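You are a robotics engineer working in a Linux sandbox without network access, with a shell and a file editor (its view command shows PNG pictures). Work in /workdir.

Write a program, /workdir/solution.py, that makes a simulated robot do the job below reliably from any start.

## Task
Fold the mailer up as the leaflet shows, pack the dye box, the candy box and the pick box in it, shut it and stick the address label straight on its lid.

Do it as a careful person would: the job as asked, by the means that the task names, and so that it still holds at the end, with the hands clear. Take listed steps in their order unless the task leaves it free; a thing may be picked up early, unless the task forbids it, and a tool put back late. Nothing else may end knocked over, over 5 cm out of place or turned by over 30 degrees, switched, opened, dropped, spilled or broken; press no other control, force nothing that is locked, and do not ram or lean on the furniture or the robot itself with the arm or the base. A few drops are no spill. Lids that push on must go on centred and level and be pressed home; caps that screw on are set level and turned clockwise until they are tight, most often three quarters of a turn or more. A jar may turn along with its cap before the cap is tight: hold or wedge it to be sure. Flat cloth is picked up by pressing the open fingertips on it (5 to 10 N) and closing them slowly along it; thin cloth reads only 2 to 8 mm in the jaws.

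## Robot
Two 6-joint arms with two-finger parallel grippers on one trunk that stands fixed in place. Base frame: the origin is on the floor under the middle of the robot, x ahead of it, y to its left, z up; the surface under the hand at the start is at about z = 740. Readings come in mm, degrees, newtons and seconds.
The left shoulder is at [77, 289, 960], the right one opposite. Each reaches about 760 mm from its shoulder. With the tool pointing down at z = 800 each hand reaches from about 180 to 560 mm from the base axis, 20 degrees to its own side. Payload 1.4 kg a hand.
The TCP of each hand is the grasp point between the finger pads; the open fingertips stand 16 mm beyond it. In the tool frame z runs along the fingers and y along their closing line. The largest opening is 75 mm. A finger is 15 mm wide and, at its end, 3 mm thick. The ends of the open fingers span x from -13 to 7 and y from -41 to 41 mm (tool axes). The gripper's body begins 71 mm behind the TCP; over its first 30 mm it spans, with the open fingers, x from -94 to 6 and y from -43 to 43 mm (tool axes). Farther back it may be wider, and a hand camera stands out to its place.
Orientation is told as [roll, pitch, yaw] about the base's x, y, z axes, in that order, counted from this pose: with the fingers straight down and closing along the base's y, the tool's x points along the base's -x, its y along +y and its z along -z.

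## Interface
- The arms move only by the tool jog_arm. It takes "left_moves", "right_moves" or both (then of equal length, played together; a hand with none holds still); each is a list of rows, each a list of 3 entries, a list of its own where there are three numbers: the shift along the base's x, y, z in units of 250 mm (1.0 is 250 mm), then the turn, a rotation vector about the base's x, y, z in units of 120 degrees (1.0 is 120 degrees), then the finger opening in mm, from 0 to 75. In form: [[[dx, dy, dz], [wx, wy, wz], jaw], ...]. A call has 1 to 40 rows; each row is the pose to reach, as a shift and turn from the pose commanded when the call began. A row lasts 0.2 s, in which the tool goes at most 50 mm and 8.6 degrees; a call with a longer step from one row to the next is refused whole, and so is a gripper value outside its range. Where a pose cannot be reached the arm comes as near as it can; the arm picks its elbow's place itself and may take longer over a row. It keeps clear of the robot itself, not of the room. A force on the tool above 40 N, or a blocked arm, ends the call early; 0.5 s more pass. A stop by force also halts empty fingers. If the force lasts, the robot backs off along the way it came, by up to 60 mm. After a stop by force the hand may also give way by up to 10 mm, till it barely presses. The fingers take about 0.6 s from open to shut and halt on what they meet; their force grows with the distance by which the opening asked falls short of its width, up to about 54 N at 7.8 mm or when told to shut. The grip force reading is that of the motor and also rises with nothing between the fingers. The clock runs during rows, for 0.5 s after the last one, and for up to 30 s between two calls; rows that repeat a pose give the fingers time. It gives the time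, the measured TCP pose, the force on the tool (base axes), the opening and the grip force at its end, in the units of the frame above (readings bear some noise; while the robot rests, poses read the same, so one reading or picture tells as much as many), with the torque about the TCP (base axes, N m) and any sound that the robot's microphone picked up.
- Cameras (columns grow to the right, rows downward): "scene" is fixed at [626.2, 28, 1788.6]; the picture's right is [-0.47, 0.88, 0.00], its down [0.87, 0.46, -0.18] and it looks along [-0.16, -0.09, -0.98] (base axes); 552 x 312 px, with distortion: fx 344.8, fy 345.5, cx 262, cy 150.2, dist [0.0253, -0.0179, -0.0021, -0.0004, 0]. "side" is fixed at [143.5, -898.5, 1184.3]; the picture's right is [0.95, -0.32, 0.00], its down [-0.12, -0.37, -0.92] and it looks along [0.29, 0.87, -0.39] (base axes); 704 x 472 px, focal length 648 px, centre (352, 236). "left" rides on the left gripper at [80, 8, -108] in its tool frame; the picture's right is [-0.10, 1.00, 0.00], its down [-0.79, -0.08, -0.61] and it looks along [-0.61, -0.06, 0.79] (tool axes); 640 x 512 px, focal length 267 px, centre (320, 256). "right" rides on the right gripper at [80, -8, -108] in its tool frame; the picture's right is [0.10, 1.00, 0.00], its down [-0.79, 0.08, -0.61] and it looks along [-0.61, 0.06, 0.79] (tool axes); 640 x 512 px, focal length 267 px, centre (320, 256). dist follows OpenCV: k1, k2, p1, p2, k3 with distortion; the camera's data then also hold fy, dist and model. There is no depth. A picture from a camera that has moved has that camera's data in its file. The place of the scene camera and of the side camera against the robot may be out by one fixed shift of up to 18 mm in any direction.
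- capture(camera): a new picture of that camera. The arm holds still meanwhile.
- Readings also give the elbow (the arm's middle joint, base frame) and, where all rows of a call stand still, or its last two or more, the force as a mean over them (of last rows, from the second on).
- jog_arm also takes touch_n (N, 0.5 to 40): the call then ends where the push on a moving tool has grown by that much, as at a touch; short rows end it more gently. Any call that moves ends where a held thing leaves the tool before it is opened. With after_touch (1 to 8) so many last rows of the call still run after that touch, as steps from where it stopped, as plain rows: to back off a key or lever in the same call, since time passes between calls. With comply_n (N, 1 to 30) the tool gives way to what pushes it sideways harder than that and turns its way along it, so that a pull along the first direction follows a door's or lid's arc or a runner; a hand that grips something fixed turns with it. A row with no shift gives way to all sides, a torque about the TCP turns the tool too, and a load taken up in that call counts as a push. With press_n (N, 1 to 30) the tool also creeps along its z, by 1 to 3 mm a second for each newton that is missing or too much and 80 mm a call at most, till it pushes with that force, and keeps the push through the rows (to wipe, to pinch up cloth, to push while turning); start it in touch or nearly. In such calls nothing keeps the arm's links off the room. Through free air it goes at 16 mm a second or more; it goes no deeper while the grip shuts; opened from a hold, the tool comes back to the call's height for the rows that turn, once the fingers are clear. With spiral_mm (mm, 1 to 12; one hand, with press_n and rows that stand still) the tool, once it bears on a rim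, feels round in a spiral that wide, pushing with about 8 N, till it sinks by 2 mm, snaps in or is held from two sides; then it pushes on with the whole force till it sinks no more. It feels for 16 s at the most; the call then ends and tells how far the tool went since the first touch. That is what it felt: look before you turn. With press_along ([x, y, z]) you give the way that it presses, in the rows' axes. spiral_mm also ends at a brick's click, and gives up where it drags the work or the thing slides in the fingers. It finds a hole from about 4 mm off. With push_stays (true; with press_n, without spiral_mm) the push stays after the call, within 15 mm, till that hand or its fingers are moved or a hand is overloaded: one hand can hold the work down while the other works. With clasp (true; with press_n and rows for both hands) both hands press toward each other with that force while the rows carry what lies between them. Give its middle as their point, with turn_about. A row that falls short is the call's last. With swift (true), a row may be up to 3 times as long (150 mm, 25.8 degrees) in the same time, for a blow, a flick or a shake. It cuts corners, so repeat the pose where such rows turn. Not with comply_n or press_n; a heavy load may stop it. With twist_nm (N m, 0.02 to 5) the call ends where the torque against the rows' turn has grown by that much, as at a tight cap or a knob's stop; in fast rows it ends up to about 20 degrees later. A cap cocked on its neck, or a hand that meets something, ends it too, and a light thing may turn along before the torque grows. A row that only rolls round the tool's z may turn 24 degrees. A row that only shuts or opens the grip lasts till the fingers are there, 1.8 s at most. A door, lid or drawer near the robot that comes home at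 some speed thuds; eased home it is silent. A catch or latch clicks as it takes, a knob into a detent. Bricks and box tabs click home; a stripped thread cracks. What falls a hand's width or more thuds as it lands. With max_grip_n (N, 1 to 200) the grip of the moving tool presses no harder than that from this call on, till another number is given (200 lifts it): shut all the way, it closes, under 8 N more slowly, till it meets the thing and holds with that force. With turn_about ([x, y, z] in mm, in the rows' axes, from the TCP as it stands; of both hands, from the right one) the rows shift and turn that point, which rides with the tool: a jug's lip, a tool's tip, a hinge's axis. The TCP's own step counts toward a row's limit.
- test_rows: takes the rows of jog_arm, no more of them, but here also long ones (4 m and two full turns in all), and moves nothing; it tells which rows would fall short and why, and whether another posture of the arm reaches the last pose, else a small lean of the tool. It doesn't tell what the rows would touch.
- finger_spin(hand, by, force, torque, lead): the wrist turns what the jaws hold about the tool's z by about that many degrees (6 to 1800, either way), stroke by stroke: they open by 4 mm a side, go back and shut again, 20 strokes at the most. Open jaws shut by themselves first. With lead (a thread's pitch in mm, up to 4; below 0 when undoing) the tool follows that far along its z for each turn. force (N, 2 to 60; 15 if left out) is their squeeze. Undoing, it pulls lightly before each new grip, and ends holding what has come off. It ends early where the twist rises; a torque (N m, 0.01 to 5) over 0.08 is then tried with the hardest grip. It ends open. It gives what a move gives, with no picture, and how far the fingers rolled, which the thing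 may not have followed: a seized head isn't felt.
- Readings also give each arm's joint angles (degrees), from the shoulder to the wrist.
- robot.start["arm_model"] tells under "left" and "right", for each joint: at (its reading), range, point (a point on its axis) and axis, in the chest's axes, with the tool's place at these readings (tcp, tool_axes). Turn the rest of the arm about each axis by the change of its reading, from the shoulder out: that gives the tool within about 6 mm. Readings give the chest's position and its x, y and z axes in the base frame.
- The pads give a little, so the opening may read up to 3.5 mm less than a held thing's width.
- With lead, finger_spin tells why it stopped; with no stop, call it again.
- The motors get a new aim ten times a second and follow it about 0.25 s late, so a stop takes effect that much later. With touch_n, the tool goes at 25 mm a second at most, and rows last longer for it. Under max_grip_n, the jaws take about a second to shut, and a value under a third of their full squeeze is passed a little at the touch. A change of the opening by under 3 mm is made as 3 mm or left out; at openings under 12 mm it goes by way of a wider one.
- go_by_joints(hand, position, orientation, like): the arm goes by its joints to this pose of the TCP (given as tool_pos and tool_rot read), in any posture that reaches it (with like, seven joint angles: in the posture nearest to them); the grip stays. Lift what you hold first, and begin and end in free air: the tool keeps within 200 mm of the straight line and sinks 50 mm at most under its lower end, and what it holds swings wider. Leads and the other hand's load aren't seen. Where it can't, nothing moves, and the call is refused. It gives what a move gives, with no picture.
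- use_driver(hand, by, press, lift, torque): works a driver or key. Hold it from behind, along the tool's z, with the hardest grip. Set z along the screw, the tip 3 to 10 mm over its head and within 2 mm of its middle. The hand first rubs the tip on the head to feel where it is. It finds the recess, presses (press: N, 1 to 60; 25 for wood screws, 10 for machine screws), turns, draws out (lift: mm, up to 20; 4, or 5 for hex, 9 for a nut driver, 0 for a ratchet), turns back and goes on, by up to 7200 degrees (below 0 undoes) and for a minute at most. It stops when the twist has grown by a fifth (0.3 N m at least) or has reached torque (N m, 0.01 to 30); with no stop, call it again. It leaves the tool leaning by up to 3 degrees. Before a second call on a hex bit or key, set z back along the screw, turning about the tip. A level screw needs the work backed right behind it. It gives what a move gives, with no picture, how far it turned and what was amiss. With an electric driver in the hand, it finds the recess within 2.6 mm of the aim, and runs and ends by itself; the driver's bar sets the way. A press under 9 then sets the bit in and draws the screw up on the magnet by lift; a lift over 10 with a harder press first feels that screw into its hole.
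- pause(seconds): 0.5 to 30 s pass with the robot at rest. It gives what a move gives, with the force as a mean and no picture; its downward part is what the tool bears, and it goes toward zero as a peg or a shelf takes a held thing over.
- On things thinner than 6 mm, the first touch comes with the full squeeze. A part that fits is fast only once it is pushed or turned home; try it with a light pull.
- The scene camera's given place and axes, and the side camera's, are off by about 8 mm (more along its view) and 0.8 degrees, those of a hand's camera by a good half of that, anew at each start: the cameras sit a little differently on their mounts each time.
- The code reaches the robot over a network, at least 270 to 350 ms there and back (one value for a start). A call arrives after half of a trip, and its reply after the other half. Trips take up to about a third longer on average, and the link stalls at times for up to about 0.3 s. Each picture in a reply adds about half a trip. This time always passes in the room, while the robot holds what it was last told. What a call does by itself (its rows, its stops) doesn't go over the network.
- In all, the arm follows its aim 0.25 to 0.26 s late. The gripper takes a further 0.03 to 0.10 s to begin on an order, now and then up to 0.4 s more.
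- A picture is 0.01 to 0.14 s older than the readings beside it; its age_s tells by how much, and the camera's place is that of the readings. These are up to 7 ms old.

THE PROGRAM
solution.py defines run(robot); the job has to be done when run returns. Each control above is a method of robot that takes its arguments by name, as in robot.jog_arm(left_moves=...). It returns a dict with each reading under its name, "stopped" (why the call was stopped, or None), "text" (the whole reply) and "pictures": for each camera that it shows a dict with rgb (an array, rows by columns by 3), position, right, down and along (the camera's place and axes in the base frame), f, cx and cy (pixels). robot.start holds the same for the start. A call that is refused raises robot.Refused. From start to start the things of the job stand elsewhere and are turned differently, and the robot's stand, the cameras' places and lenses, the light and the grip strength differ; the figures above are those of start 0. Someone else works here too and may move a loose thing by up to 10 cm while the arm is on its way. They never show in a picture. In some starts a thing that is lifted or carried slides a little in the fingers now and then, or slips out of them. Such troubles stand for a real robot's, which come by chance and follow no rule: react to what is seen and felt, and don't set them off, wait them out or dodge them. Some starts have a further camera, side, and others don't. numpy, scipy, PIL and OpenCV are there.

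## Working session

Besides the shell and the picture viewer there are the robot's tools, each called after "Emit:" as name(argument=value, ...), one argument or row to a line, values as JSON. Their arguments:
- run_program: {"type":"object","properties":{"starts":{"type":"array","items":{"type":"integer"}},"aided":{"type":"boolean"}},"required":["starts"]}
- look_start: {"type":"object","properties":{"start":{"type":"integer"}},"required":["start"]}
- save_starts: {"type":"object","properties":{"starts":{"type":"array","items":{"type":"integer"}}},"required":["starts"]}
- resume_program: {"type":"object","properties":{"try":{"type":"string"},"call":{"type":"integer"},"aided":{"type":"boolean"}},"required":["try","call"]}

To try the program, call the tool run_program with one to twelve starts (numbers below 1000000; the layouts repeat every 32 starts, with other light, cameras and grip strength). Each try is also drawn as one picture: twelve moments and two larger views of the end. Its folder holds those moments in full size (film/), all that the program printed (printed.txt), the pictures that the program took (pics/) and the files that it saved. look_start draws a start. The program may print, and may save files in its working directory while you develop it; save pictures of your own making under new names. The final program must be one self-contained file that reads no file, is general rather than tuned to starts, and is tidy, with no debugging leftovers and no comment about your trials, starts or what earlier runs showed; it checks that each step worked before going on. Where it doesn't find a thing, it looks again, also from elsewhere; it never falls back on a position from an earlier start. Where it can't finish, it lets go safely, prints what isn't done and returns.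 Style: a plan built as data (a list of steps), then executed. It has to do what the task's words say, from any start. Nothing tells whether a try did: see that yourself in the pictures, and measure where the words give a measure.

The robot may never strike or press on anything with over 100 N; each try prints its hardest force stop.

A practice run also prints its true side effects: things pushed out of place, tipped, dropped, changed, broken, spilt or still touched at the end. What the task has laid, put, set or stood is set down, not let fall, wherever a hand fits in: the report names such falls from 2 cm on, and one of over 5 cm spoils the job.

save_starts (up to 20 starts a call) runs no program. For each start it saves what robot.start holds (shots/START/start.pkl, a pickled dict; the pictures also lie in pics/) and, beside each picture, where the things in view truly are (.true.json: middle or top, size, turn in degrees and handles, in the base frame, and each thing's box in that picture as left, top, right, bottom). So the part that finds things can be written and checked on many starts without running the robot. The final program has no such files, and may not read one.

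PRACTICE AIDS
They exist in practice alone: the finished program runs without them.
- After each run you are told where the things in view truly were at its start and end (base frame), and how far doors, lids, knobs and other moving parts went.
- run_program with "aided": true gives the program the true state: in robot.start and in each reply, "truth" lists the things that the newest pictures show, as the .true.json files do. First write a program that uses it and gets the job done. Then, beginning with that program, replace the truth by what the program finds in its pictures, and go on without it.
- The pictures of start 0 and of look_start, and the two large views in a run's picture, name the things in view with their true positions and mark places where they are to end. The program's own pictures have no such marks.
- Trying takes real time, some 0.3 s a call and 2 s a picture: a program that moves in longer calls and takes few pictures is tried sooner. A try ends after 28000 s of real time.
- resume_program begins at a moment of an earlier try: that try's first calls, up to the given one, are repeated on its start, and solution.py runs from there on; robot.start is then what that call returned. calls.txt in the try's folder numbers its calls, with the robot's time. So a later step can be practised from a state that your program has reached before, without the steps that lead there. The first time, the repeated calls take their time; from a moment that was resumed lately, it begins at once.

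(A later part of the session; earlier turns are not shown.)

Emit:
run_program(
  starts=[0,2,3,15,19,28,9,27],
  aided=true,
)

```text
start 0: the program ran to its end; ended at 920 s after 444 calls; force stops 0; side effects: none; picture: runs/132_start0/film.png
truly, at the start (base frame, mm): mailer middle [522.0, -44.0, 741.0], turned 79.0 degrees; dye box middle [301.0, 245.0, 748.0], turned -142.0 degrees; mailer inside top [518.0, -43.0, 743.0], turned 79.0 degrees; candy box middle [424.0, 231.0, 748.0], turned 67.0 degrees; pick box middle [357.0, -392.0, 748.0], turned 43.0 degrees; address label middle [571.0, -367.0, 815.0], turned -100.0 degrees; mailer left back ear middle [407.0, -150.0, 741.0], turned to 0.0 degrees (shut 90.0, open 0.0); mailer left lid wing middle [316.0, -124.0, 741.0], turned to 0.0 degrees (shut 90.0, open 0.0); mailer right lid wing middle [362.0, 108.0, 741.0], turned to 0.0 degrees (shut 90.0, open 0.0); mailer left outer wall middle [495.0, -180.0, 741.0], turned to -0.0 degrees (shut 90.0, open 0.0); mailer left wall top middle [488.0, -218.0, 741.0], turned to 0.0 degrees (shut 90.0, open 0.0); mailer left inner wall middle [481.0, -255.0, 741.0], turned to 0.0 degrees (shut 90.0, open 0.0); mailer back wall middle [430.0, -26.0, 741.0], turned to -0.0 degrees (shut 90.0, open 0.0); mailer lid middle [339.0, -8.0, 741.0], turned to -0.0 degrees (shut 90.0, open 0.0); mailer tuck flap middle [252.0, 9.0, 741.0], turned to -0.0 degrees (shut 90.0, open 0.0); mailer right back ear middle [455.0, 98.0, 741.0], turned to 0.0 degrees (shut 90.0, open 0.0)
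truly, at the end (base frame, mm): mailer middle [392.0, -31.0, 758.0], turned -90.0 degrees; dye box middle [669.0, 262.0, 748.0], turned -69.0 degrees; mailer inside top [396.0, -31.0, 758.0], turned -90.0 degrees; candy box middle [295.0, 257.0, 748.0], turned 90.0 degrees; pick box middle [308.0, -374.0, 748.0], turned -89.0 degrees; address label middle [571.0, -367.0, 815.0], turned -100.0 degrees; fresh egg middle [318.0, 356.0, 772.0], turned -90.0 degrees; fresh egg middle [390.0, 356.0, 772.0], turned -90.0 degrees; fresh egg middle [318.0, 418.0, 772.0], turned -90.0 degrees; fresh egg middle [390.0, 418.0, 772.0], turned -90.0 degrees; mailer right inner wall middle [395.0, -244.0, 768.0], turned to 17.5 degrees (shut 90.0, open 0.0); pulp tray middle [354.0, 418.0, 749.0], turned -90.0 degrees; fresh egg middle [318.0, 480.0, 772.0], turned -90.0 degrees; fresh egg middle [390.0, 480.0, 772.0], turned -90.0 degrees; mailer right wall top middle [392.0, -208.0, 758.0], turned to 0.3 degrees (shut 90.0, open 0.0); mailer left inner wall middle [395.0, 182.0, 769.0], turned to 18.4 degrees (shut 90.0, open 0.0)
truly, parts that move: mailer left back ear turns from 90 (shut) to 0 (open) degrees: 0 at the start, 0 to 159.7 on the way, 87.6 at the end; mailer left lid wing turns from 90 (shut) to 0 (open) degrees: 0 at the start, 0 to 1.3 on the way, 1.2 at the end; mailer right lid wing turns from 90 (shut) to 0 (open) degrees: 0 at the start, 0 to 0.9 on the way, 0.5 at the end; mailer left outer wall turns from 90 (shut) to 0 (open) degrees: -0 at the start, -2.2 to 3.4 on the way, 0 at the end; mailer left wall top turns from 90 (shut) to 0 (open) degrees: 0 at the start, -0.8 to 1.8 on the way, 1.2 at the end; mailer left inner wall turns from 90 (shut) to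 0 (open) degrees: 0 at the start, 0 to 45.1 on the way, 18.4 at the end; mailer back wall turns from 90 (shut) to 0 (open) degrees: -0 at the start, -7.1 to 36.3 on the way, 15.3 at the end; mailer lid turns from 90 (shut) to 0 (open) degrees: -0 at the start, -0.1 to 0.3 on the way, 0.3 at the end
0 survey n47 t77 M 516,-44,79 d-6,0,-0 
   look 32 n 107 share 0.90 LBE 7/20
1 lay_out n170 t342 M 425,-45,-94 d-3,-1,1 LBE=69
2 fold_back_ear n245 t490 M 417,-40,-92 d-5,1,-0 RBE=88
3 crease_inner_wall n259 t516 M 413,-42,-92 d-7,-0,0 RIW=18
4 fold_back_ear n276 t549 M 416,-43,-92 d-4,-1,0 LBE=88
5 crease_inner_wall n290 t575 M 414,-41,-92 d-5,0,0 LIW=19
6 crease_front_wall n312 t625 M 430,-39,-93 d-4,0,0 
7 fold_front_wall n356 t742 M 407,-19,-92 d-3,3,0 RFE=-23 FW=83
8 fold_front_ear n374 t790 M 408,-23,-91 d-4,0,-0 RFE=88 LFE=-20
9 fold_front_ear n391 t834 M 409,-21,-91 d-4,1,-0 LFE=88
   look 69 n 401 share 0.36 BW 38/31 LBE 90/nan
   look 69 n 401 share 0.36 BW 38/31 LBE 90/nan
   look 70 n 403 share 0.32 BW 53/31 LBE 85/88
Could not raise the back wall: the mailer is not to be found
   n 405 ['raise_back_wall:1705', 'look:1166']
   look 73 n 418 share 0.22 BW 3/13 RBE 102/88
   look 73 n 418 share 0.22 BW 3/13 RBE 102/88
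   look 74 n 420 share 0.43 BW 0/nan RBE 99/88
   look 75 n 427 share 0.39 BW 36/36 LBE 91/nan
   look 75 n 427 share 0.39 BW 36/36 LBE 91/nan
   look 76 n 429 share 0.32 BW 53/36 LBE 95/88
Could not raise the back wall: the mailer is not to be found
   n 431 ['raise_back_wall:1705', 'look:1166']
FAILED 10 n 442 RuntimeError('step') []
end M 397,-30,-91 d5,1,-1 LBE=88 LIW=18 RBE=90 BW=36 RIW=18 RFE=87 FW=86 LFE=88 real 1112

start 2: the program ran to its end; ended at 1279 s after 614 calls; force stops 1, the hardest at 45 N; side effects: candy box was let fall 4 cm into its place; picture: runs/132_start2/film.png
truly, at the start (base frame, mm): mailer middle [328.0, -88.0, 741.0], turned -100.0 degrees; dye box middle [214.0, 207.0, 748.0], turned -166.0 degrees; mailer inside top [332.0, -88.0, 743.0], turned -100.0 degrees; candy box middle [497.0, 121.0, 748.0], turned -159.0 degrees; pick box middle [346.0, -429.0, 748.0], turned 7.0 degrees; address label middle [457.0, -404.0, 815.0], turned -84.0 degrees; mailer left front ear middle [259.0, 53.0, 741.0], turned to -0.0 degrees (shut 90.0, open 0.0); mailer left outer wall middle [353.0, 49.0, 741.0], turned to -0.0 degrees (shut 90.0, open 0.0); mailer front wall middle [235.0, -71.0, 741.0], turned to 0.0 degrees (shut 90.0, open 0.0); mailer left wall top middle [360.0, 86.0, 741.0], turned to 0.0 degrees (shut 90.0, open 0.0); mailer left inner wall middle [366.0, 123.0, 741.0], turned to 0.0 degrees (shut 90.0, open 0.0); mailer right wall top middle [296.0, -262.0, 741.0], turned to 0.0 degrees (shut 90.0, open 0.0); mailer right outer wall middle [303.0, -224.0, 741.0], turned to -0.0 degrees (shut 90.0, open 0.0); mailer right inner wall middle [289.0, -299.0, 741.0], turned to 0.0 degrees (shut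 90.0, open 0.0); mailer left back ear middle [442.0, 20.0, 741.0], turned to 0.0 degrees (shut 90.0, open 0.0); mailer right back ear middle [396.0, -229.0, 741.0], turned to 0.0 degrees (shut 90.0, open 0.0)
truly, at the end (base frame, mm): mailer middle [442.0, -101.0, 741.0], turned -126.0 degrees; dye box middle [566.0, 212.0, 748.0], turned 61.0 degrees; mailer inside top [445.0, -104.0, 743.0], turned -126.0 degrees; candy box middle [375.0, -37.0, 775.0], turned 144.0 degrees; pick box middle [440.0, -104.0, 751.0], turned -36.0 degrees; address label middle [457.0, -404.0, 815.0], turned -84.0 degrees; mailer right lid wing middle [421.0, -232.0, 869.0], turned to -1.3 degrees (shut 90.0, open 0.0); fresh egg middle [290.0, 368.0, 772.0], turned -90.0 degrees; fresh egg middle [290.0, 306.0, 772.0], turned -90.0 degrees; fresh egg middle [290.0, 430.0, 772.0], turned -90.0 degrees; fresh egg middle [218.0, 368.0, 772.0], turned -90.0 degrees; fresh egg middle [218.0, 306.0, 772.0], turned -90.0 degrees; pulp tray middle [254.0, 368.0, 749.0], turned -90.0 degrees; cooker lid middle [437.0, 378.0, 778.0], turned -88.0 degrees; mailer right wall top middle [382.0, -182.0, 812.0], turned to 80.5 degrees (shut 90.0, open 0.0); fresh egg middle [218.0, 430.0, 772.0], turned -90.0 degrees
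truly, parts that move: mailer left front ear turns from 90 (shut) to 0 (open) degrees: -0 at the start, -44.3 to 157.5 on the way, 89.5 at the end; mailer left outer wall turns from 90 (shut) to 0 (open) degrees: -0 at the start, -1.4 to 90.3 on the way, 89.6 at the end; mailer front wall turns from 90 (shut) to 0 (open) degrees: 0 at the start, 0 to 152.3 on the way, 91.1 at the end; mailer left wall top turns from 90 (shut) to 0 (open) degrees: 0 at the start, -1.3 to 98 on the way, 84.1 at the end; mailer left inner wall turns from 90 (shut) to 0 (open) degrees: 0 at the start, 0 to 108.4 on the way, 95.2 at the end; mailer right wall top turns from 90 (shut) to 0 (open) degrees: 0 at the start, -1 to 84.5 on the way, 80.5 at the end; mailer right outer wall turns from 90 (shut) to 0 (open) degrees: -0 at the start, -2.1 to 90.5 on the way, 89.7 at the end; mailer right inner wall turns from 90 (shut) to 0 (open) degrees: 0 at the start, 0 to 128.5 on the way, 98.8 at the end
0 survey n49 t78 M 339,-87,-101 d11,1,-1 
1 lay_out n141 t265 M 349,-50,-83 d13,1,0 LBE=69
2 fold_back_ear n201 t382 M 350,-46,-82 d12,-0,0 RBE=88
3 crease_inner_wall n214 t407 M 350,-44,-82 d12,-1,0 RIW=19
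4 fold_back_ear n231 t439 M 350,-43,-82 d12,0,0 LBE=87
5 crease_inner_wall n244 t464 M 346,-44,-82 d11,-0,-0 LIW=18
   look 51 n 247 share 0.75 RBE 93/88
6 crease_front_wall n266 t511 M 355,-44,-83 d14,0,-0 
7 fold_front_wall n309 t627 M 361,-60,-94 d14,-0,-0 FW=84 RFE=-24
8 fold_front_ear n326 t672 M 359,-61,-95 d13,0,-1 LFE=-24 RFE=88
9 fold_front_ear n343 t716 M 357,-58,-94 d13,2,0 LFE=88
10 raise_back_wall n364 t756 M 354,-64,-95 d10,0,0 RBE=91 LBE=92 BW=89
   look 65 n 369 share 0.54 
While rolling the right wall: the wall has not come along
   look 66 n 382 share 0.64 ROW 89/nan RWT 82/nan RIW 70/23
While rolling the right wall: its tabs do not click
   look 67 n 428 share 0.71 ROW 46/nan RWT 51/nan RIW 65/71
11 fold_right_wall n472 t979 M 424,28,-61 d10,3,0 RIW=71 LFE=70 LBE=78
12 fold_left_wall n506 t1047 M 409,-34,-90 d-1,92,-4 RWT=82 ROW=90 RIW=98
   slip p73 ('pick box', array([-5.,  0.]))
13 pack_box n528 t1087 M 403,-33,-89 d12,0,-0 LFE=90 LWT=84 LIW=95
   slip p81 ('candy box', array([ 0., -4.]))
Could not pack the candy box: the left hand was stopped: stopped in row 7 (left hand): the force on the tool passed its limit at 45 N (the readings are from after the stop); the commanded pose is now the measured one
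   n 556 ['pack_box:2072', 'put_in_mailer:2034', 'set_box_down:1893']
   look 93 n 598 share 0.55 
Could not pack the candy box: the candy box does not get into the mailer
   n 602 ['pack_box:2073']
FAILED 14 n 612 RuntimeError('step') []
end M 452,-102,-127 d10,-1,-1 RWT=80 ROW=90 RIW=99 RBE=90 LOW=90 LFE=90 FW=91 LWT=84 LBE=90 BW=90 LIW=95 RFE=90 real 1605

start 3: the program ran to its end; ended at 1043 s after 497 calls; force stops 6, the hardest at 41 N; side effects: none; picture: runs/132_start3/film.png
truly, at the start (base frame, mm): mailer middle [424.0, -26.0, 741.0], turned -99.0 degrees; dye box middle [614.0, 205.0, 748.0], turned -121.0 degrees; mailer inside top [428.0, -27.0, 743.0], turned -99.0 degrees; candy box middle [496.0, 313.0, 748.0], turned -177.0 degrees; pick box middle [371.0, -345.0, 748.0], turned -115.0 degrees; address label middle [547.0, -272.0, 815.0], turned -117.0 degrees; mailer right front ear middle [313.0, -137.0, 741.0], turned to -0.0 degrees (shut 90.0, open 0.0); mailer left front ear middle [352.0, 113.0, 741.0], turned to -0.0 degrees (shut 90.0, open 0.0); mailer right outer wall middle [403.0, -163.0, 741.0], turned to -0.0 degrees (shut 90.0, open 0.0); mailer right wall top middle [397.0, -201.0, 741.0], turned to 0.0 degrees (shut 90.0, open 0.0); mailer front wall middle [331.0, -12.0, 741.0], turned to 0.0 degrees (shut 90.0, open 0.0); mailer left outer wall middle [445.0, 110.0, 741.0], turned to -0.0 degrees (shut 90.0, open 0.0); mailer right inner wall middle [391.0, -238.0, 741.0], turned to 0.0 degrees (shut 90.0, open 0.0); mailer left wall top middle [451.0, 148.0, 741.0], turned to 0.0 degrees (shut 90.0, open 0.0); mailer left inner wall middle [457.0, 186.0, 741.0], turned to 0.0 degrees (shut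 90.0, open 0.0); mailer right back ear middle [496.0, -166.0, 741.0], turned to 0.0 degrees (shut 90.0, open 0.0)
truly, at the end (base frame, mm): mailer middle [489.0, 49.0, 742.0], turned -70.0 degrees; dye box middle [613.0, 257.0, 748.0], turned -119.0 degrees; mailer inside top [493.0, 50.0, 743.0], turned -70.0 degrees; candy box middle [295.0, 301.0, 748.0], turned -87.0 degrees; pick box middle [371.0, -345.0, 748.0], turned -115.0 degrees; address label middle [542.0, -271.0, 815.0], turned -122.0 degrees; fresh egg middle [315.0, 407.0, 772.0], turned -91.0 degrees; fresh egg middle [386.0, 405.0, 772.0], turned -95.0 degrees; fresh egg middle [316.0, 469.0, 772.0], turned -91.0 degrees; fresh egg middle [388.0, 468.0, 772.0], turned -91.0 degrees; mailer left inner wall middle [417.0, 248.0, 753.0], turned to 18.7 degrees (shut 90.0, open 0.0); pulp tray middle [352.0, 468.0, 749.0], turned -91.0 degrees; fresh egg middle [317.0, 531.0, 772.0], turned -91.0 degrees; fresh egg middle [389.0, 530.0, 772.0], turned -91.0 degrees; mailer left wall top middle [429.0, 215.0, 742.0], turned to 0.9 degrees (shut 90.0, open 0.0); mailer left front ear middle [417.0, 138.0, 777.0], turned to 69.8 degrees (shut 90.0, open 0.0)
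truly, parts that move: mailer right front ear turns from 90 (shut) to 0 (open) degrees: -0 at the start, -44.1 to 157 on the way, 87.6 at the end; mailer left front ear turns from 90 (shut) to 0 (open) degrees: -0 at the start, -44.1 to 157.4 on the way, 69.8 at the end; mailer right outer wall turns from 90 (shut) to 0 (open) degrees: -0 at the start, -0.1 to 2.3 on the way, -0 at the end; mailer right wall top turns from 90 (shut) to 0 (open) degrees: 0 at the start, -0.6 to 5.3 on the way, 0.3 at the end; mailer front wall turns from 90 (shut) to 0 (open) degrees: 0 at the start, 0 to 152.2 on the way, 85.1 at the end; mailer left outer wall turns from 90 (shut) to 0 (open) degrees: -0 at the start, -1.4 to 3.5 on the way, -0 at the end; mailer right inner wall turns from 90 (shut) to 0 (open) degrees: 0 at the start, 0 to 41.9 on the way, 16 at the end; mailer left wall top turns from 90 (shut) to 0 (open) degrees: 0 at the start, -0.5 to 1.8 on the way, 0.9 at the end
24,-92 d0,1,0 RFE=-24 FW=83
8 fold_front_ear n326 t709 M 411,21,-92 d-0,-2,0 RFE=88 LFE=-21
9 fold_front_ear n343 t754 M 412,23,-92 d-1,-0,-0 LFE=87
   look 61 n 353 share 0.49 BW 21/21 LBE 93/89
10 raise_back_wall n386 t835 M 422,26,-94 d-4,-0,0 BW=85
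While rolling the right wall: the right hand was stopped: stopped in row 4 (right hand): the force on the tool passed its limit at 40 N (the readings are from after the stop); the commanded pose is now the measured one
   look 66 n 401 share 0.39 ROW 0/nan RWT 2/nan RIW 26/nan
   look 66 n 401 share 0.39 ROW 0/nan RWT 2/nan RIW 26/nan
   look 67 n 403 share 0.54 ROW 95/nan RWT 92/nan RIW 91/nan
While rolling the right wall: the right hand was stopped: stopped in row 3 (right hand): the force on the tool passed its limit at 41 N (the readings are from after the stop); the commanded pose is now the measured one
   look 68 n 413 share 0.41 ROW 0/nan RWT 4/nan RIW 24/nan
While rolling the right wall: the wall has not come along
   look 69 n 426 share 0.44 ROW 91/nan RWT 46/nan RIW 80/nan
While rolling the right wall: the wall has not come along
Could not roll the right wall: the right wall does not click home
   n 436 ['fold_right_wall:1799', 'roll_wall:1778']
   look 71 n 451 share 0.43 
While rolling the right wall: the right hand was stopped: stopped in row 2 (right hand): the force on the tool passed its limit at 40 N (the readings are from after the stop); the commanded pose is now the measured one
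While rolling the right wall: the right hand was stopped: stopped in row 2 (right hand): the force on the tool passed its limit at 40 N (the readings are from after the stop); the commanded pose is now the measured one
   look 73 n 467 share 0.54 ROW -1/nan RWT -2/nan RIW 21/nan
While rolling the right wall: the right hand was stopped: stopped in row 4 (right hand): the force on the tool passed its limit at 40 N (the readings are from after the stop); the commanded pose is now the measured one
   look 74 n 477 share 0.53 ROW -1/nan RWT -2/nan RIW 22/nan
While rolling the right wall: the right hand was stopped: stopped in row 3 (right hand): the force on the tool passed its limit at 40 N (the readings are from after the stop); the commanded pose is now the measured one
Could not roll the right wall: the right wall does not click home
   n 484 ['fold_right_wall:1799', 'roll_wall:1778']
FAILED 11 n 495 RuntimeError('step') []
end M 487,48,-70 d-2,-1,-0 RFE=88 LIW=19 FW=85 RIW=16 RBE=88 LFE=70 LBE=69 BW=89 real 1259

start 15: the program ran to its end; ended at 662 s after 372 calls; force stops 0; side effects: none; picture: runs/132_start15/film.png
truly, at the start (base frame, mm): mailer middle [478.0, -156.0, 741.0], turned -108.0 degrees; dye box middle [541.0, 154.0, 748.0], turned -116.0 degrees; mailer inside top [481.0, -157.0, 743.0], turned -108.0 degrees; candy box middle [685.0, 100.0, 748.0], turned 16.0 degrees; pick box middle [513.0, -445.0, 748.0], turned 111.0 degrees; address label middle [698.0, -420.0, 815.0], turned -94.0 degrees; fresh egg middle [418.0, 430.0, 772.0], turned -90.0 degrees; fresh egg middle [418.0, 368.0, 772.0], turned -90.0 degrees; fresh egg middle [418.0, 306.0, 772.0], turned -90.0 degrees; rack handle middle [407.0, 505.0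, 762.0], turned -90.0 degrees; pulp tray middle [454.0, 368.0, 749.0], turned -90.0 degrees; fresh egg middle [490.0, 430.0, 772.0], turned -90.0 degrees; fresh egg middle [490.0, 368.0, 772.0], turned -90.0 degrees; fresh egg middle [490.0, 306.0, 772.0], turned -90.0 degrees; mailer right front ear middle [351.0, -249.0, 741.0], turned to -0.0 degrees (shut 90.0, open 0.0); mailer front wall middle [388.0, -128.0, 741.0], turned to 0.0 degrees (shut 90.0, open 0.0)
truly, at the end (base frame, mm): mailer middle [454.0, -38.0, 742.0], turned -105.0 degrees; dye box middle [638.0, 218.0, 748.0], turned -180.0 degrees; mailer inside top [458.0, -39.0, 743.0], turned -105.0 degrees; candy box middle [530.0, 268.0, 757.0], turned 58.0 degrees; pick box middle [513.0, -445.0, 748.0], turned 111.0 degrees; address label middle [698.0, -420.0, 815.0], turned -94.0 degrees; fresh egg middle [422.0, 313.0, 772.0], turned -88.0 degrees; fresh egg middle [420.0, 375.0, 772.0], turned -88.0 degrees; fresh egg middle [417.0, 437.0, 772.0], turned -88.0 degrees; mailer right inner wall middle [397.0, -245.0, 742.0], turned to -0.0 degrees (shut 90.0, open 0.0); pulp tray middle [456.0, 376.0, 749.0], turned -88.0 degrees; fresh egg middle [494.0, 316.0, 772.0], turned -88.0 degrees; fresh egg middle [492.0, 378.0, 772.0], turned -88.0 degrees; rack handle middle [407.0, 505.0, 762.0], turned -90.0 degrees; fresh egg middle [489.0, 440.0, 772.0], turned -88.0 degrees; mailer right wall top middle [407.0, -209.0, 742.0], turned to -0.0 degrees (shut 90.0, open 0.0)
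truly, parts that move: mailer right front ear turns from 90 (shut) to 0 (open) degrees: -0 at the start, -0 to 0.2 on the way, 0.2 at the end; mailer front wall turns from 90 (shut) to 0 (open) degrees: 0 at the start, 0 to 0 on the way, 0 at the end; mailer right inner wall turns from 90 (shut) to 0 (open) degrees: 0 at the start, 0 to 0 on the way, -0 at the end; mailer right wall top turns from 90 (shut) to 0 (open) degrees: 0 at the start, 0 to 0 on the way, -0 at the end; mailer right outer wall turns from 90 (shut) to 0 (open) degrees: -0 at the start, -0 to 0.2 on the way, 0.1 at the end; mailer right back ear turns from 90 (shut) to 0 (open) degrees: 0 at the start, 0 to 127.6 on the way, 67.4 at the end; mailer left front ear turns from 90 (shut) to 0 (open) degrees: -0 at the start, -0 to 0.1 on the way, 0.1 at the end; mailer left outer wall turns from 90 (shut) to 0 (open) degrees: -0 at the start, -0 to -0 on the way, 0 at the end
0 survey n43 t72 M 484,-149,-107 d6,7,1 
Could not lay the blank out: the blank does not come to its place
   n 229 ['lay_out:1586', 'bring_blank:1568']
Could not lay the blank out: the blank does not come to its place
   n 360 ['lay_out:1586', 'bring_blank:1568']
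FAILED 1 n 370 RuntimeError('step') []
end M 463,-32,-105 d9,6,0 RBE=67 real 705

start 19: the program ran to its end; ended at 1239 s after 587 calls; force stops 0; side effects: none; picture: runs/132_start19/film.png
truly, at the start (base frame, mm): mailer middle [275.0, -99.0, 741.0], turned -71.0 degrees; dye box middle [326.0, 264.0, 748.0], turned 16.0 degrees; mailer inside top [279.0, -98.0, 743.0], turned -71.0 degrees; candy box middle [488.0, 242.0, 748.0], turned -106.0 degrees; pick box middle [222.0, -395.0, 748.0], turned -68.0 degrees; address label middle [420.0, -352.0, 815.0], turned -98.0 degrees; mailer left outer wall middle [230.0, 31.0, 741.0], turned to -0.0 degrees (shut 90.0, open 0.0); mailer right outer wall middle [321.0, -230.0, 741.0], turned to -0.0 degrees (shut 90.0, open 0.0); mailer left back ear middle [322.0, 50.0, 741.0], turned to 0.0 degrees (shut 90.0, open 0.0); mailer left wall top middle [218.0, 68.0, 741.0], turned to 0.0 degrees (shut 90.0, open 0.0); mailer right back ear middle [404.0, -189.0, 741.0], turned to 0.0 degrees (shut 90.0, open 0.0); mailer right wall top middle [333.0, -267.0, 741.0], turned to 0.0 degrees (shut 90.0, open 0.0); mailer left inner wall middle [205.0, 103.0, 741.0], turned to 0.0 degrees (shut 90.0, open 0.0); mailer right inner wall middle [345.0, -302.0, 741.0], turned to 0.0 degrees (shut 90.0, open 0.0); mailer right front ear middle [229.0, -249.0, 741.0], turned to -0.0 degrees (shut 90.0, open 0.0); mailer back wall middle [364.0, -69.0, 741.0], turned to -0.0 degrees (shut 90.0, open 0.0)
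truly, at the end (base frame, mm): mailer middle [435.0, 88.0, 742.0], turned -55.0 degrees; dye box middle [611.0, 255.0, 748.0], turned 3.0 degrees; mailer inside top [439.0, 90.0, 743.0], turned -55.0 degrees; candy box middle [643.0, 359.0, 748.0], turned -150.0 degrees; pick box middle [253.0, -390.0, 748.0], turned 88.0 degrees; address label middle [420.0, -352.0, 815.0], turned -98.0 degrees; fresh egg middle [290.0, 356.0, 772.0], turned -90.0 degrees; fresh egg middle [290.0, 418.0, 772.0], turned -90.0 degrees; fresh egg middle [218.0, 356.0, 772.0], turned -90.0 degrees; mailer left inner wall middle [312.0, 261.0, 752.0], turned to 17.6 degrees (shut 90.0, open 0.0); mailer left lid wing middle [494.0, 274.0, 824.0], turned to -1.0 degrees (shut 90.0, open 0.0); label feeder middle [455.0, -357.0, 777.0], turned -98.0 degrees; fresh egg middle [218.0, 418.0, 772.0], turned -90.0 degrees; cooker lid middle [437.0, 429.0, 778.0], turned -88.0 degrees; pulp tray middle [254.0, 418.0, 749.0], turned -90.0 degrees; fresh egg middle [290.0, 480.0, 772.0], turned -90.0 degrees
truly, parts that move: mailer left outer wall turns from 90 (shut) to 0 (open) degrees: -0 at the start, -1 to 3.7 on the way, 0.1 at the end; mailer right outer wall turns from 90 (shut) to 0 (open) degrees: -0 at the start, -2.3 to 90.4 on the way, 51.6 at the end; mailer left back ear turns from 90 (shut) to 0 (open) degrees: 0 at the start, 0 to 158 on the way, 76.5 at the end; mailer left wall top turns from 90 (shut) to 0 (open) degrees: 0 at the start, -1.4 to 2.5 on the way, 0.5 at the end; mailer right back ear turns from 90 (shut) to 0 (open) degrees: 0 at the start, 0 to 160.4 on the way, 88.1 at the end; mailer right wall top turns from 90 (shut) to 0 (open) degrees: 0 at the start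, -1.1 to 88.3 on the way, 24.5 at the end; mailer left inner wall turns from 90 (shut) to 0 (open) degrees: 0 at the start, 0 to 43.9 on the way, 17.6 at the end; mailer right inner wall turns from 90 (shut) to 0 (open) degrees: 0 at the start, 0 to 127.5 on the way, 75.3 at the end
0 survey n51 t84 M 282,-98,-71 d7,1,0 
1 lay_out n151 t296 M 351,7,-81 d5,1,-0 RBE=69
2 fold_back_ear n167 t327 M 351,7,-81 d5,1,-0 RBE=88
3 crease_inner_wall n181 t353 M 353,7,-81 d6,-1,-0 RIW=19
   look 50 n 234 share 0.95 LBE 92/87
   look 51 n 238 share 0.91 LBE 92/87
4 fold_back_ear n238 t469 M 351,12,-83 d7,2,1 LBE=87
5 crease_inner_wall n251 t494 M 348,12,-84 d6,3,0 LIW=18
   look 54 n 254 share 0.83 RBE 93/88
   look 55 n 272 share 0.55 FW 25/nan
6 crease_front_wall n272 t542 M 359,14,-84 d6,3,1 
   look 59 n 300 share 0.55 FW 64/64
7 fold_front_wall n315 t657 M 357,43,-91 d7,3,-0 RFE=-25 FW=84
8 fold_front_ear n332 t703 M 356,41,-91 d6,1,-0 RFE=88 LFE=-25
9 fold_front_ear n349 t748 M 355,43,-90 d7,3,-0 LFE=88
10 raise_back_wall n370 t790 M 355,37,-89 d5,1,-0 RBE=91 BW=89 LBE=91
   look 68 n 375 share 0.52 
While rolling the right wall: jog_arm was refused: row 1 steps farther than a row can; nothing moved
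   look 69 n 387 share 0.59 ROW 57/nan RWT 32/nan RIW 70/43
While rolling the right wall: its tabs do not click
While rolling the right wall: its tabs do not click
   look 71 n 501 share 0.68 ROW 57/nan RWT 44/nan RIW 59/75
While rolling the right wall: its tabs do not click
Could not roll the right wall: the right wall does not click home
   n 553 ['fold_right_wall:1799', 'roll_wall:1778']
While letting go: the robot's own body is in the way of the left hand
While letting go: the robot's own body is in the way of the left hand
While letting go: the robot's own body is in the way of the left hand
Could not roll the right wall: the robot's own body is in the way of the left hand
   n 575 ['fold_right_wall:1798', 'slide_by_ear:1726', 'swing:474']
FAILED 11 n 585 RuntimeError('step') []
end M 440,81,-57 d5,-7,-2 ROW=60 RBE=91 RWT=27 RIW=82 RFE=88 BW=90 LBE=76 L=-11 LIW=18 FW=85 LFE=70 real 1662

start 28: the program ran to its end; ended at 916 s after 445 calls; force stops 0; side effects: none; picture: runs/132_start28/film.png
truly, at the start (base frame, mm): mailer middle [398.0, -48.0, 741.0], turned -91.0 degrees; dye box middle [297.0, 176.0, 748.0], turned -103.0 degrees; mailer inside top [402.0, -48.0, 743.0], turned -91.0 degrees; candy box middle [419.0, 259.0, 748.0], turned -114.0 degrees; pick box middle [312.0, -389.0, 748.0], turned 175.0 degrees; address label middle [557.0, -285.0, 815.0], turned -121.0 degrees; mailer left front ear middle [308.0, 79.0, 741.0], turned to -0.0 degrees (shut 90.0, open 0.0); mailer right front ear middle [303.0, -173.0, 741.0], turned to -0.0 degrees (shut 90.0, open 0.0); mailer right outer wall middle [396.0, -187.0, 741.0], turned to -0.0 degrees (shut 90.0, open 0.0); mailer right wall top middle [395.0, -225.0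, 741.0], turned to 0.0 degrees (shut 90.0, open 0.0); mailer left wall top middle [401.0, 128.0, 741.0], turned to 0.0 degrees (shut 90.0, open 0.0); mailer left outer wall middle [400.0, 90.0, 741.0], turned to -0.0 degrees (shut 90.0, open 0.0); mailer right inner wall middle [395.0, -263.0, 741.0], turned to 0.0 degrees (shut 90.0, open 0.0); mailer left inner wall middle [402.0, 166.0, 741.0], turned to 0.0 degrees (shut 90.0, open 0.0); mailer right back ear middle [489.0, -176.0, 741.0], turned to 0.0 degrees (shut 90.0, open 0.0); mailer front wall middle [304.0, -47.0, 741.0], turned to 0.0 degrees (shut 90.0, open 0.0)
truly, at the end (base frame, mm): mailer middle [412.0, -10.0, 768.0], turned -87.0 degrees; dye box middle [595.0, 240.0, 748.0], turned -122.0 degrees; mailer inside top [416.0, -10.0, 768.0], turned -87.0 degrees; candy box middle [293.0, 255.0, 748.0], turned -90.0 degrees; pick box middle [307.0, -378.0, 748.0], turned -91.0 degrees; address label middle [557.0, -285.0, 815.0], turned -121.0 degrees; fresh egg middle [318.0, 356.0, 772.0], turned -90.0 degrees; fresh egg middle [390.0, 356.0, 772.0], turned -90.0 degrees; fresh egg middle [318.0, 418.0, 772.0], turned -90.0 degrees; fresh egg middle [390.0, 418.0, 772.0], turned -90.0 degrees; pulp tray middle [354.0, 418.0, 749.0], turned -90.0 degrees; mailer right inner wall middle [426.0, -223.0, 778.0], turned to 17.8 degrees (shut 90.0, open 0.0); fresh egg middle [318.0, 480.0, 772.0], turned -90.0 degrees; mailer left inner wall middle [407.0, 202.0, 779.0], turned to 17.6 degrees (shut 90.0, open 0.0); fresh egg middle [390.0, 480.0, 772.0], turned -90.0 degrees; mailer right wall top middle [420.0, -187.0, 768.0], turned to 0.5 degrees (shut 90.0, open 0.0)
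truly, parts that move: mailer left front ear turns from 90 (shut) to 0 (open) degrees: -0 at the start, -44.7 to 157.3 on the way, 86.9 at the end; mailer right front ear turns from 90 (shut) to 0 (open) degrees: -0 at the start, -44.7 to 157.1 on the way, 87.4 at the end; mailer right outer wall turns from 90 (shut) to 0 (open) degrees: -0 at the start, -0.4 to 4.1 on the way, 0 at the end; mailer right wall top turns from 90 (shut) to 0 (open) degrees: 0 at the start, -1.1 to 0.8 on the way, 0.5 at the end; mailer left wall top turns from 90 (shut) to 0 (open) degrees: 0 at the start, -0.9 to 3.3 on the way, 0.7 at the end; mailer left outer wall turns from 90 (shut) to 0 (open) degrees: -0 at the start, -0.9 to 3.1 on the way, 0.5 at the end; mailer right inner wall turns from 90 (shut) to 0 (open) degrees: 0 at the start, 0 to 45.2 on the way, 17.8 at the end; mailer left inner wall turns from 90 (shut) to 0 (open) degrees: 0 at the start, 0 to 42.8 on the way, 17.6 at the end
0 survey n47 t77 M 395,-48,-91 d-3,0,0 
1 lay_out n161 t318 M 421,3,-98 d-1,-0,0 LBE=68
2 fold_back_ear n222 t438 M 423,5,-97 d-1,-0,-1 RBE=88
3 crease_inner_wall n236 t465 M 419,6,-96 d-4,1,-0 RIW=18
4 fold_back_ear n254 t500 M 421,5,-96 d-2,0,0 LBE=87
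5 crease_inner_wall n269 t528 M 420,7,-96 d-3,2,-0 LIW=18
   look 55 n 271 share 0.82 LBE 93/87
6 crease_front_wall n290 t574 M 429,3,-96 d-3,2,0 FW=28
7 fold_front_wall n360 t744 M 406,2,-92 d-2,1,-0 RFE=-24 FW=83
8 fold_front_ear n378 t791 M 405,0,-92 d-2,0,-0 RFE=88 LFE=-24
9 fold_front_ear n395 t836 M 404,3,-92 d-3,2,-0 LFE=88
   look 70 n 405 share 0.40 BW 52/36 LBE 90/nan
Could not raise the back wall: the back wall does not come up
   n 416 ['raise_back_wall:1717']
   look 73 n 429 share 0.31 BW 3/nan RBE 105/88
   look 73 n 429 share 0.31 BW 5/nan RBE 107/88
   look 74 n 431 share 0.36 BW 3/nan RBE 88/88
Could not raise the back wall: the mailer is not to be found
   n 433 ['raise_back_wall:1705', 'look:1166']
FAILED 10 n 443 RuntimeError('step') []
end M 405,-10,-89 d-7,0,-2 RFE=87 RIW=18 RBE=88 FW=84 LIW=18 LFE=88 LBE=90 BW=70 real 1037

start 9: the program ran to its end; ended at 1414 s after 682 calls; force stops 0; side effects: none; picture: runs/132_start9/film.png
truly, at the start (base frame, mm): mailer middle [363.0, -172.0, 741.0], turned -86.0 degrees; dye box middle [545.0, 92.0, 748.0], turned -158.0 degrees; mailer inside top [367.0, -172.0, 743.0], turned -86.0 degrees; candy box middle [645.0, 35.0, 748.0], turned -104.0 degrees; pick box middle [450.0, -480.0, 748.0], turned 39.0 degrees; address label middle [625.0, -429.0, 815.0], turned -97.0 degrees; fresh egg middle [318.0, 380.0, 772.0], turned -90.0 degrees; mailer right outer wall middle [372.0, -310.0, 741.0], turned to -0.0 degrees (shut 90.0, open 0.0); fresh egg middle [318.0, 318.0, 772.0], turned -90.0 degrees; mailer right wall top middle [375.0, -349.0, 741.0], turned to 0.0 degrees (shut 90.0, open 0.0); mailer right front ear middle [279.0, -304.0, 741.0], turned to -0.0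 degrees (shut 90.0, open 0.0); fresh egg middle [390.0, 380.0, 772.0], turned -90.0 degrees; rack handle middle [307.0, 455.0, 762.0], turned -90.0 degrees; mailer right inner wall middle [377.0, -386.0, 741.0], turned to 0.0 degrees (shut 90.0, open 0.0); fresh egg middle [390.0, 318.0, 772.0], turned -90.0 degrees; mailer right back ear middle [464.0, -292.0, 741.0], turned to 0.0 degrees (shut 90.0, open 0.0)
truly, at the end (base frame, mm): mailer middle [571.0, -207.0, 741.0], turned -54.0 degrees; dye box middle [565.0, -209.0, 782.0], turned -151.0 degrees; mailer inside top [574.0, -204.0, 743.0], turned -54.0 degrees; address label middle [549.0, -203.0, 865.0], turned -79.0 degrees; fresh egg middle [318.0, 318.0, 772.0], turned -90.0 degrees; fresh egg middle [318.0, 380.0, 772.0], turned -90.0 degrees; fresh egg middle [390.0, 318.0, 772.0], turned -90.0 degrees; fresh egg middle [390.0, 380.0, 772.0], turned -90.0 degrees; fresh egg middle [318.0, 256.0, 772.0], turned -90.0 degrees; fresh egg middle [390.0, 256.0, 772.0], turned -90.0 degrees; pulp tray middle [354.0, 318.0, 749.0], turned -90.0 degrees; rack handle middle [307.0, 455.0, 762.0], turned -90.0 degrees; mailer tuck flap middle [524.0, -240.0, 853.0], turned to 81.5 degrees (shut 90.0, open 0.0); water beaker middle [432.0, 438.0, 773.0], turned -90.0 degrees; cooker lid middle [537.0, 328.0, 778.0], turned -88.0 degrees; mailer front wall middle [523.0, -241.0, 776.0], turned to 90.6 degrees (shut 90.0, open 0.0)
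truly, parts that move: mailer right outer wall turns from 90 (shut) to 0 (open) degrees: -0 at the start, -1.2 to 90.3 on the way, 89.7 at the end; mailer right wall top turns from 90 (shut) to 0 (open) degrees: 0 at the start, -1 to 80.7 on the way, 77 at the end; mailer right front ear turns from 90 (shut) to 0 (open) degrees: -0 at the start, -43.8 to 157.6 on the way, 89.5 at the end; mailer right inner wall turns from 90 (shut) to 0 (open) degrees: 0 at the start, 0 to 111.7 on the way, 102.3 at the end; mailer right back ear turns from 90 (shut) to 0 (open) degrees: 0 at the start, 0 to 160.6 on the way, 89.5 at the end; mailer left outer wall turns from 90 (shut) to 0 (open) degrees: -0 at the start, -1 to 90.3 on the way, 89.7 at the end; mailer left wall top turns from 90 (shut) to 0 (open) degrees: 0 at the start, -0.9 to 97.7 on the way, 83.3 at the end; mailer left inner wall turns from 90 (shut) to 0 (open) degrees: 0 at the start, 0 to 109.7 on the way, 96 at the end
0 survey n45 t71 M 351,-171,-87 d-12,1,-1 
1 lay_out n158 t300 M 395,-67,-98 d-10,1,0 RBE=68
   look 42 n 175 share 0.93 RBE 93/88
2 fold_back_ear n175 t332 M 395,-67,-98 d-10,1,-0 RBE=88
3 crease_inner_wall n189 t359 M 392,-67,-98 d-11,-0,-1 RIW=18
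   look 48 n 235 share 0.16 LBE 101/70
   look 48 n 235 share 0.23 LBE 73/70
4 fold_back_ear n252 t483 M 401,-70,-98 d-10,0,-0 LBE=89
5 crease_inner_wall n266 t509 M 399,-68,-99 d-11,1,-1 LIW=18
   look 55 n 269 share 0.88 RBE 93/88
6 crease_front_wall n288 t559 M 410,-68,-100 d-8,1,-1 
7 fold_front_wall n330 t672 M 379,-53,-101 d-9,1,-0 RFE=-23 FW=63
8 fold_front_ear n348 t720 M 379,-54,-101 d-9,1,-0 RFE=88 LFE=-23 FW=86
9 fold_front_ear n365 t764 M 378,-53,-101 d-11,1,-0 LFE=87
   look 66 n 368 share 0.63 BW -0/0 RBE 93/88
   look 67 n 375 share 0.46 BW 22/18 LBE 92/88
10 raise_back_wall n408 t841 M 391,-53,-100 d-13,2,-1 BW=83
   look 71 n 413 share 0.47 
11 fold_right_wall n426 t880 M 397,-52,-93 d-13,-2,0 LBE=93 LFE=91
   look 72 n 428 share 0.54 
12 fold_left_wall n459 t949 M 418,-101,-102 d-8,64,-21 ROW=90 RWT=80 RIW=100 LFE=87 BW=86
   slip p77 ('pick box', array([1., 0.]))
13 pack_box n481 t991 M 418,-97,-101 d-12,2,-0 LWT=83 LIW=96 BW=89
   slip p85 ('candy box', array([2., 4.]))
14 pack_box n516 t1065 M 417,-100,-102 d-13,-1,-1 LOW=90 LBE=90
   slip p91 ('dye box', array([-1., -2.]))
15 pack_box n538 t1108 M 417,-100,-102 d-13,-1,-1 
16 fold_wing n559 t1160 M 418,-95,-101 d-13,1,-0 RLW=90
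17 fold_wing n581 t1211 M 416,-98,-102 d-13,-0,-1 
18 fold_flap n610 t1279 M 419,-101,-102 d-9,-2,-1 LLW=88
   look 105 n 622 share 0.52 L 88/nan
19 shut_lid n622 t1304 M 402,-89,-104 d-8,7,-1 TF=82
20 take_label n631 t1326 M 402,-89,-104 d-8,7,-1 
   look 108 n 633 share 0.36 
   look 108 n 633 share 0.36 
   find_label_over p110 (([6.4, 16.0], 42.0), 'true', (([-1.9, -5.5], 7.0), 858.0))
21 stick_label n652 t1373 M 397,-94,-104 d-22,4,-2 L=56 TF=68
   look 111 n 654 share 0.03 
   find_label_over p112 (None, 'true', (([-15.4, -24.6], -26.0), 851.0))
Could not press the label down: the label does not lie straight on the lid
   n 656 ['press_label:2308']
   find_label_over p115 (None, 'true', (([-16.2, -15.4], -25.0), 865.0))
Could not press the label down: the label does not lie straight on the lid
   n 670 ['press_label:2308']
FAILED 22 n 680 RuntimeError('step') []
end M 557,-209,-55 d-14,-2,-1 ROW=90 RWT=77 RFE=90 RIW=102 RBE=90 LOW=90 LWT=83 LIW=96 LBE=90 LFE=90 BW=90 FW=91 LLW=88 L=56 RLW=89 TF=82 real 1764

start 27: the program ran to its end; ended at 140 s after 82 calls; force stops 0; side effects: none; picture: runs/132_start27/film.png
truly, at the start (base frame, mm): mailer middle [320.0, -134.0, 741.0], turned -99.0 degrees; dye box middle [214.0, 136.0, 748.0], turned 129.0 degrees; mailer inside top [324.0, -134.0, 743.0], turned -99.0 degrees; candy box middle [519.0, 64.0, 748.0], turned -149.0 degrees; pick box middle [203.0, -453.0, 748.0], turned 71.0 degrees; address label middle [449.0, -407.0, 815.0], turned -101.0 degrees; mailer left front ear middle [247.0, 5.0, 741.0], turned to -0.0 degrees (shut 90.0, open 0.0); mailer left outer wall middle [340.0, 3.0, 741.0], turned to -0.0 degrees (shut 90.0, open 0.0); mailer left wall top middle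 [346.0, 41.0, 741.0], turned to 0.0 degrees (shut 90.0, open 0.0); mailer left inner wall middle [351.0, 79.0, 741.0], turned to 0.0 degrees (shut 90.0, open 0.0); mailer front wall middle [227.0, -120.0, 741.0], turned to 0.0 degrees (shut 90.0, open 0.0); mailer left back ear middle [430.0, -22.0, 741.0], turned to 0.0 degrees (shut 90.0, open 0.0); mailer right outer wall middle [299.0, -271.0, 741.0], turned to -0.0 degrees (shut 90.0, open 0.0); mailer right wall top middle [294.0, -308.0, 741.0], turned to 0.0 degrees (shut 90.0, open 0.0); mailer right inner wall middle [288.0, -346.0, 741.0], turned to 0.0 degrees (shut 90.0, open 0.0); mailer right back ear middle [393.0, -272.0, 741.0], turned to 0.0 degrees (shut 90.0, open 0.0)
truly, at the end (base frame, mm): mailer middle [320.0, -134.0, 741.0], turned -99.0 degrees; dye box middle [214.0, 136.0, 748.0], turned 129.0 degrees; mailer inside top [324.0, -134.0, 743.0], turned -99.0 degrees; candy box middle [519.0, 64.0, 748.0], turned -149.0 degrees; pick box middle [203.0, -453.0, 748.0], turned 71.0 degrees; address label middle [449.0, -407.0, 815.0], turned -101.0 degrees; fresh egg middle [290.0, 318.0, 772.0], turned -90.0 degrees; fresh egg middle [290.0, 380.0, 772.0], turned -90.0 degrees; fresh egg middle [290.0, 256.0, 772.0], turned -90.0 degrees; water beaker middle [332.0, 438.0, 773.0], turned -90.0 degrees; cooker lid middle [437.0, 328.0, 778.0], turned -88.0 degrees; mailer right inner wall middle [288.0, -346.0, 741.0], turned to 0.0 degrees (shut 90.0, open 0.0); mailer right wall top middle [294.0, -308.0, 741.0], turned to 0.0 degrees (shut 90.0, open 0.0); fresh egg middle [218.0, 318.0, 772.0], turned -90.0 degrees; fresh egg middle [218.0, 380.0, 772.0], turned -90.0 degrees; pulp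 tray middle [254.0, 318.0, 749.0], turned -90.0 degrees
truly, parts that move: mailer left front ear turns from 90 (shut) to 0 (open) degrees: -0 at the start, -0 to -0 on the way, -0 at the end; mailer left outer wall turns from 90 (shut) to 0 (open) degrees: -0 at the start, -0 to -0 on the way, -0 at the end; mailer left wall top turns from 90 (shut) to 0 (open) degrees: 0 at the start, 0 to 0 on the way, 0 at the end; mailer left inner wall turns from 90 (shut) to 0 (open) degrees: 0 at the start, 0 to 0 on the way, 0 at the end; mailer front wall turns from 90 (shut) to 0 (open) degrees: 0 at the start, 0 to 0 on the way, 0 at the end; mailer left back ear turns from 90 (shut) to 0 (open) degrees: 0 at the start, 0 to 0 on the way, 0 at the end; mailer right outer wall turns from 90 (shut) to 0 (open) degrees: -0 at the start, -0 to -0 on the way, -0 at the end; mailer right wall top turns from 90 (shut) to 0 (open) degrees: 0 at the start, 0 to 0 on the way, 0 at the end
0 survey n45 t76 M 320,-130,-98 d-0,4,1 
Could not lay the blank out: go_by_joints was refused: it found no way there; nothing moved
   n 51 ['lay_out:1585', 'park_boxes:2015', 'park_box:1987']
While letting go: the right hand was stopped: stopped in row 1 (right hand): the arm was blocked (hand on the robot's body); the commanded pose is now the measured one
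Could not lay the blank out: go_by_joints was refused: it found no way there; nothing moved
   n 70 ['lay_out:1585', 'park_boxes:2015', 'park_box:1987']
FAILED 1 n 80 RuntimeError('step') []
end M 320,-130,-98 d-0,4,1  real 176
```

```bash
cd /workdir; cat off.py palm.py tabs.py exp.py; ls runs/132_start9
```

```text
"""offline helpers (development only)"""
import sys,pickle,glob,time
sys.path.insert(0,'/workdir')
import numpy as np,cv2,job,truths
from job import *
from montage import montage
np.set_printoptions(precision=1,suppress=True,linewidth=200)
class Fake:
    class Refused(Exception): pass
    def __init__(s,read): s.start=read
    def capture(s,camera): return {**s.p['read'],'pictures':{camera:{'rgb':rgb(s.p),**s.p['pic']}}}
def rgb(p): return cv2.imdecode(p['png'],1) if 'png' in p else p['pic']['rgb']
def load(run): return pickle.load(open(glob.glob('/workdir/runs/%s/log.pkl'%run)[0],'rb'))
def rig_of(L=None,m=None,cal=True):
    read=L['pics'][0]['read'] if L else pickle.load(open('/workdir/shots/28/start.pkl','rb'))
    rig=Rig(Fake(read),m or Mailer())
    if L and 'cal' in L and cal:
        for h in rig.hands: h.calibration=Calibration(h.side,L['cal'][h.name]);h.wood=L.get('wood',{}).get(h.name)
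    return rig
def view_of(rig,p):
    rig.robot.p=p;return rig.shoot(getattr(rig,p['cam'],None))
def true_blank(s):
    t=truths.truth(s%32)['mailer'];return Mailer(*t['centre'][:2],t['yaw'])
def drawn(view,polys,col=(0,255,255),im=None,s=1):
    if im is None:
        im=view.rgb[...,::-1].copy();im[view.open==0]//=2;im=cv2.resize(im,None,fx=s,fy=s,interpolation=cv2.INTER_CUBIC)
    for p in polys:
        o=view.outline(p)
        if len(o): cv2.polylines(im,[(((o+.5)*s-.5)*8).astype(np.int32)],True,col,1,cv2.LINE_AA,3)
    return im
def survey108(s):
    L=load('108_start%d'%s);L['cal'],b=pickle.load(open('/workdir/v/cal108.pkl','rb'))[s];b=Mailer(*b);rig=rig_of(L,b)
    return rig,b,[view_of(rig,p) for p in L['pics'] if p['cam']!='scene']
def state(run,i):
    j,i,n,T=pickle.load(open(glob.glob('/workdir/states/%s_%02d_*.pkl'%(run,i))[0],'rb'));j.rig.robot=Fake(j.rig.last);return j
def angles(p): return {t['name'][7:]:t['now'] for t in p['truth'] or [] if t['name'].startswith('mailer ') and 'now' in t}
def moves(run,a,b,hand=None):
    """print the calls a..b: fingertip in the mailer's frame, push, opening"""
    L=load(run);rig=rig_of(L);ms=L['moves']
    for k,m in enumerate(ms):
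        if a<=m['n']<=b:
            looks=[l for l in L['looks'] if L['pics'][l['pic']]['n']<m['n']]
            fr=looks[-1]['seen'] if looks else HOME;rig.last=m['read'];nxt=ms[min(k+1,len(ms)-1)];s=''
            for h in rig.hands:
                moved=k==0 or np.abs(vec(*m['read'][h.name+'_tool_pos'])-ms[k-1]['read'][h.name+'_tool_pos']).max()>.5 or abs(m['read'][h.name+'_opening']-ms[k-1]['read'][h.name+'_opening'])>.5
                if (hand is None and moved) or h.name==hand:
                    h.frame=fr;h.aim=nxt['aim'][h.name];sp=h.spot()
                    s+=' %s tip %s jaw %.1f push %s F %s'%(h.name[0],sp.tip.round(1),h.opening,h.push().round(),vec(*m['read'][h.name+'_contact_force']).round())
            print(m['n'],'%.0f'%m['read']['time'],[w for w in m['where'] if w.split(':')[0] not in('go','follow','send','call')][-1],s,m['read'].get('heard') or '',str(m['read']['stopped'] or '')[:40])
def show_looks(run,pics,out='v/a.png',cols=2,scale=.8):
    L=load(run);rig=rig_of(L);ims=[]
    for i in pics:
        p=L['pics'][i];v=view_of(rig,p);ls=[l for l in L['looks'] if l['pic']==i]
        ims.append(drawn(v,(ls[0]['seen'] if ls else p['mailer']).polygons()) if p['cam'] in('left','right') else v.rgb[...,::-1].copy())
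    montage(ims,cols,out,scale,['%d n%d %s'%(i,L['pics'][i]['n'],L['pics'][i]['cam']) for i in pics])
def looks(run):
    L=load(run)
    print(' | '.join('%d n%d %.2f '%(l['pic'],L['pics'][l['pic']]['n'],l['share'])+' '.join('%s %.0f/%.0f'%(''.join(w[0] for w in n.split()),l['seen'].angles[n],angles(L['pics'][l['pic']]).get(n,np.nan)) for n in l['spans']) for l in L['looks']))
from off import *
def palm(run,a,b,name):
    L=load(run);rig=rig_of(L);h=getattr(rig,name)
    for m in L['moves']:
        if a<=m['n']<=b:
            fr=[l for l in L['looks'] if L['pics'][l['pic']]['n']<m['n']][-1]['seen'];rig.last=m['read'];h.frame=fr;sp=h.spot()
            e=sp.tip+sp.turn@(0,-7,71);z=sp.turn[:,2]
            print(m['n'],m['where'][-4].split(':')[0] if len(m['where'])>3 else '','tip',sp.tip.round(1),'edge',e.round(1),'back %.0f out %.0f yaw %.0f'%(np.degrees(np.arctan2(-z[1],z[2])),np.degrees(np.arcsin(z[0])),np.degrees(np.arcsin(sp.turn[1,0]))),'jaw %.1f'%h.opening,'grip %.0f'%m['read'][name+'_gripper_force'],vec(*m['read'][name+'_contact_force']).round(),m['read'].get('heard') or '')
if __name__=='__main__':
  palm('130_start18',416,431,'right');print();palm('129_start18',416,420,'right');print();palm('129_start18',440,447,'left');print();palm('128_start18',443,454,'left')
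from off import *
import sys
def tabs(run):
    L=load(run)
    ms={m['n']:m for m in L['moves']}
    for i,p in enumerate(L['pics']):
        a=angles(p);m=ms.get(p['n']-1) or ms.get(p['n']-2)
        if not m: continue
        w=' '.join(m['where'])
        if 'press_home' not in w and 'roll:' not in w: continue
        for h in('right','left'):
            k=[a.get(h+' '+n) for n in('outer wall','wall top','inner wall')]
            if any(x and x>40 for x in k):
                s=''
                if k[1] and k[2]:
                    o=k[0] or 90
                    t=vec(103.3,1.4)+70*polar(o)+6.8*polar(o+k[1])+70.2*polar(o+k[1]+k[2]);s='tab %s'%t.round(1)
                print(run,p['n'],p['cam'],h,k,s,'jaw %.1f'%m['read'][h+'_opening'],'F %.0f'%m['read'][h+'_contact_force'][2],m['read'].get('heard') or '')
for r in sys.argv[1:]: tabs(r)
import dev,job,traceback
from dev import *
WATCH={'shut_lid':('side',),'take_label':('side','hand'),'stick_label':('side','hand'),'fold_flap':('side',),'press_home':('side',)}
_follow=Hand.follow
def follow(hand,*a,**k):
    heard=_follow(hand,*a,**k);st=[f for f in traceback.extract_stack() if f.filename.endswith('job.py')]
    names=[f.name for f in st]
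    for f in st:
        if f.name in WATCH and not {'rest','look','held_by_front','picture'}&set(names):
            j=J[0];n0=len(PICS)
            tell(j,' %s:%d %s%s'%(f.name,f.lineno,hand.name[0],'C'*heard.count('click')),hand,[hand.name if c=='hand' else c for c in WATCH[f.name]],{'press_home':(hand.name+' wall top',hand.name+' inner',hand.name+' outer'),'take_label':(),'stick_label':()}.get(f.name,('lid','flap')))
            if 'label' in f.name: print('      L',T['address label']['centre'],T['address label']['yaw'])
    return heard
Hand.follow=follow
def run(robot): dev.main(robot,override=True,attempts=1,verbose=True)
calls.txt
film
film.png
log.pkl
pics
printed.txt
solution.py
```

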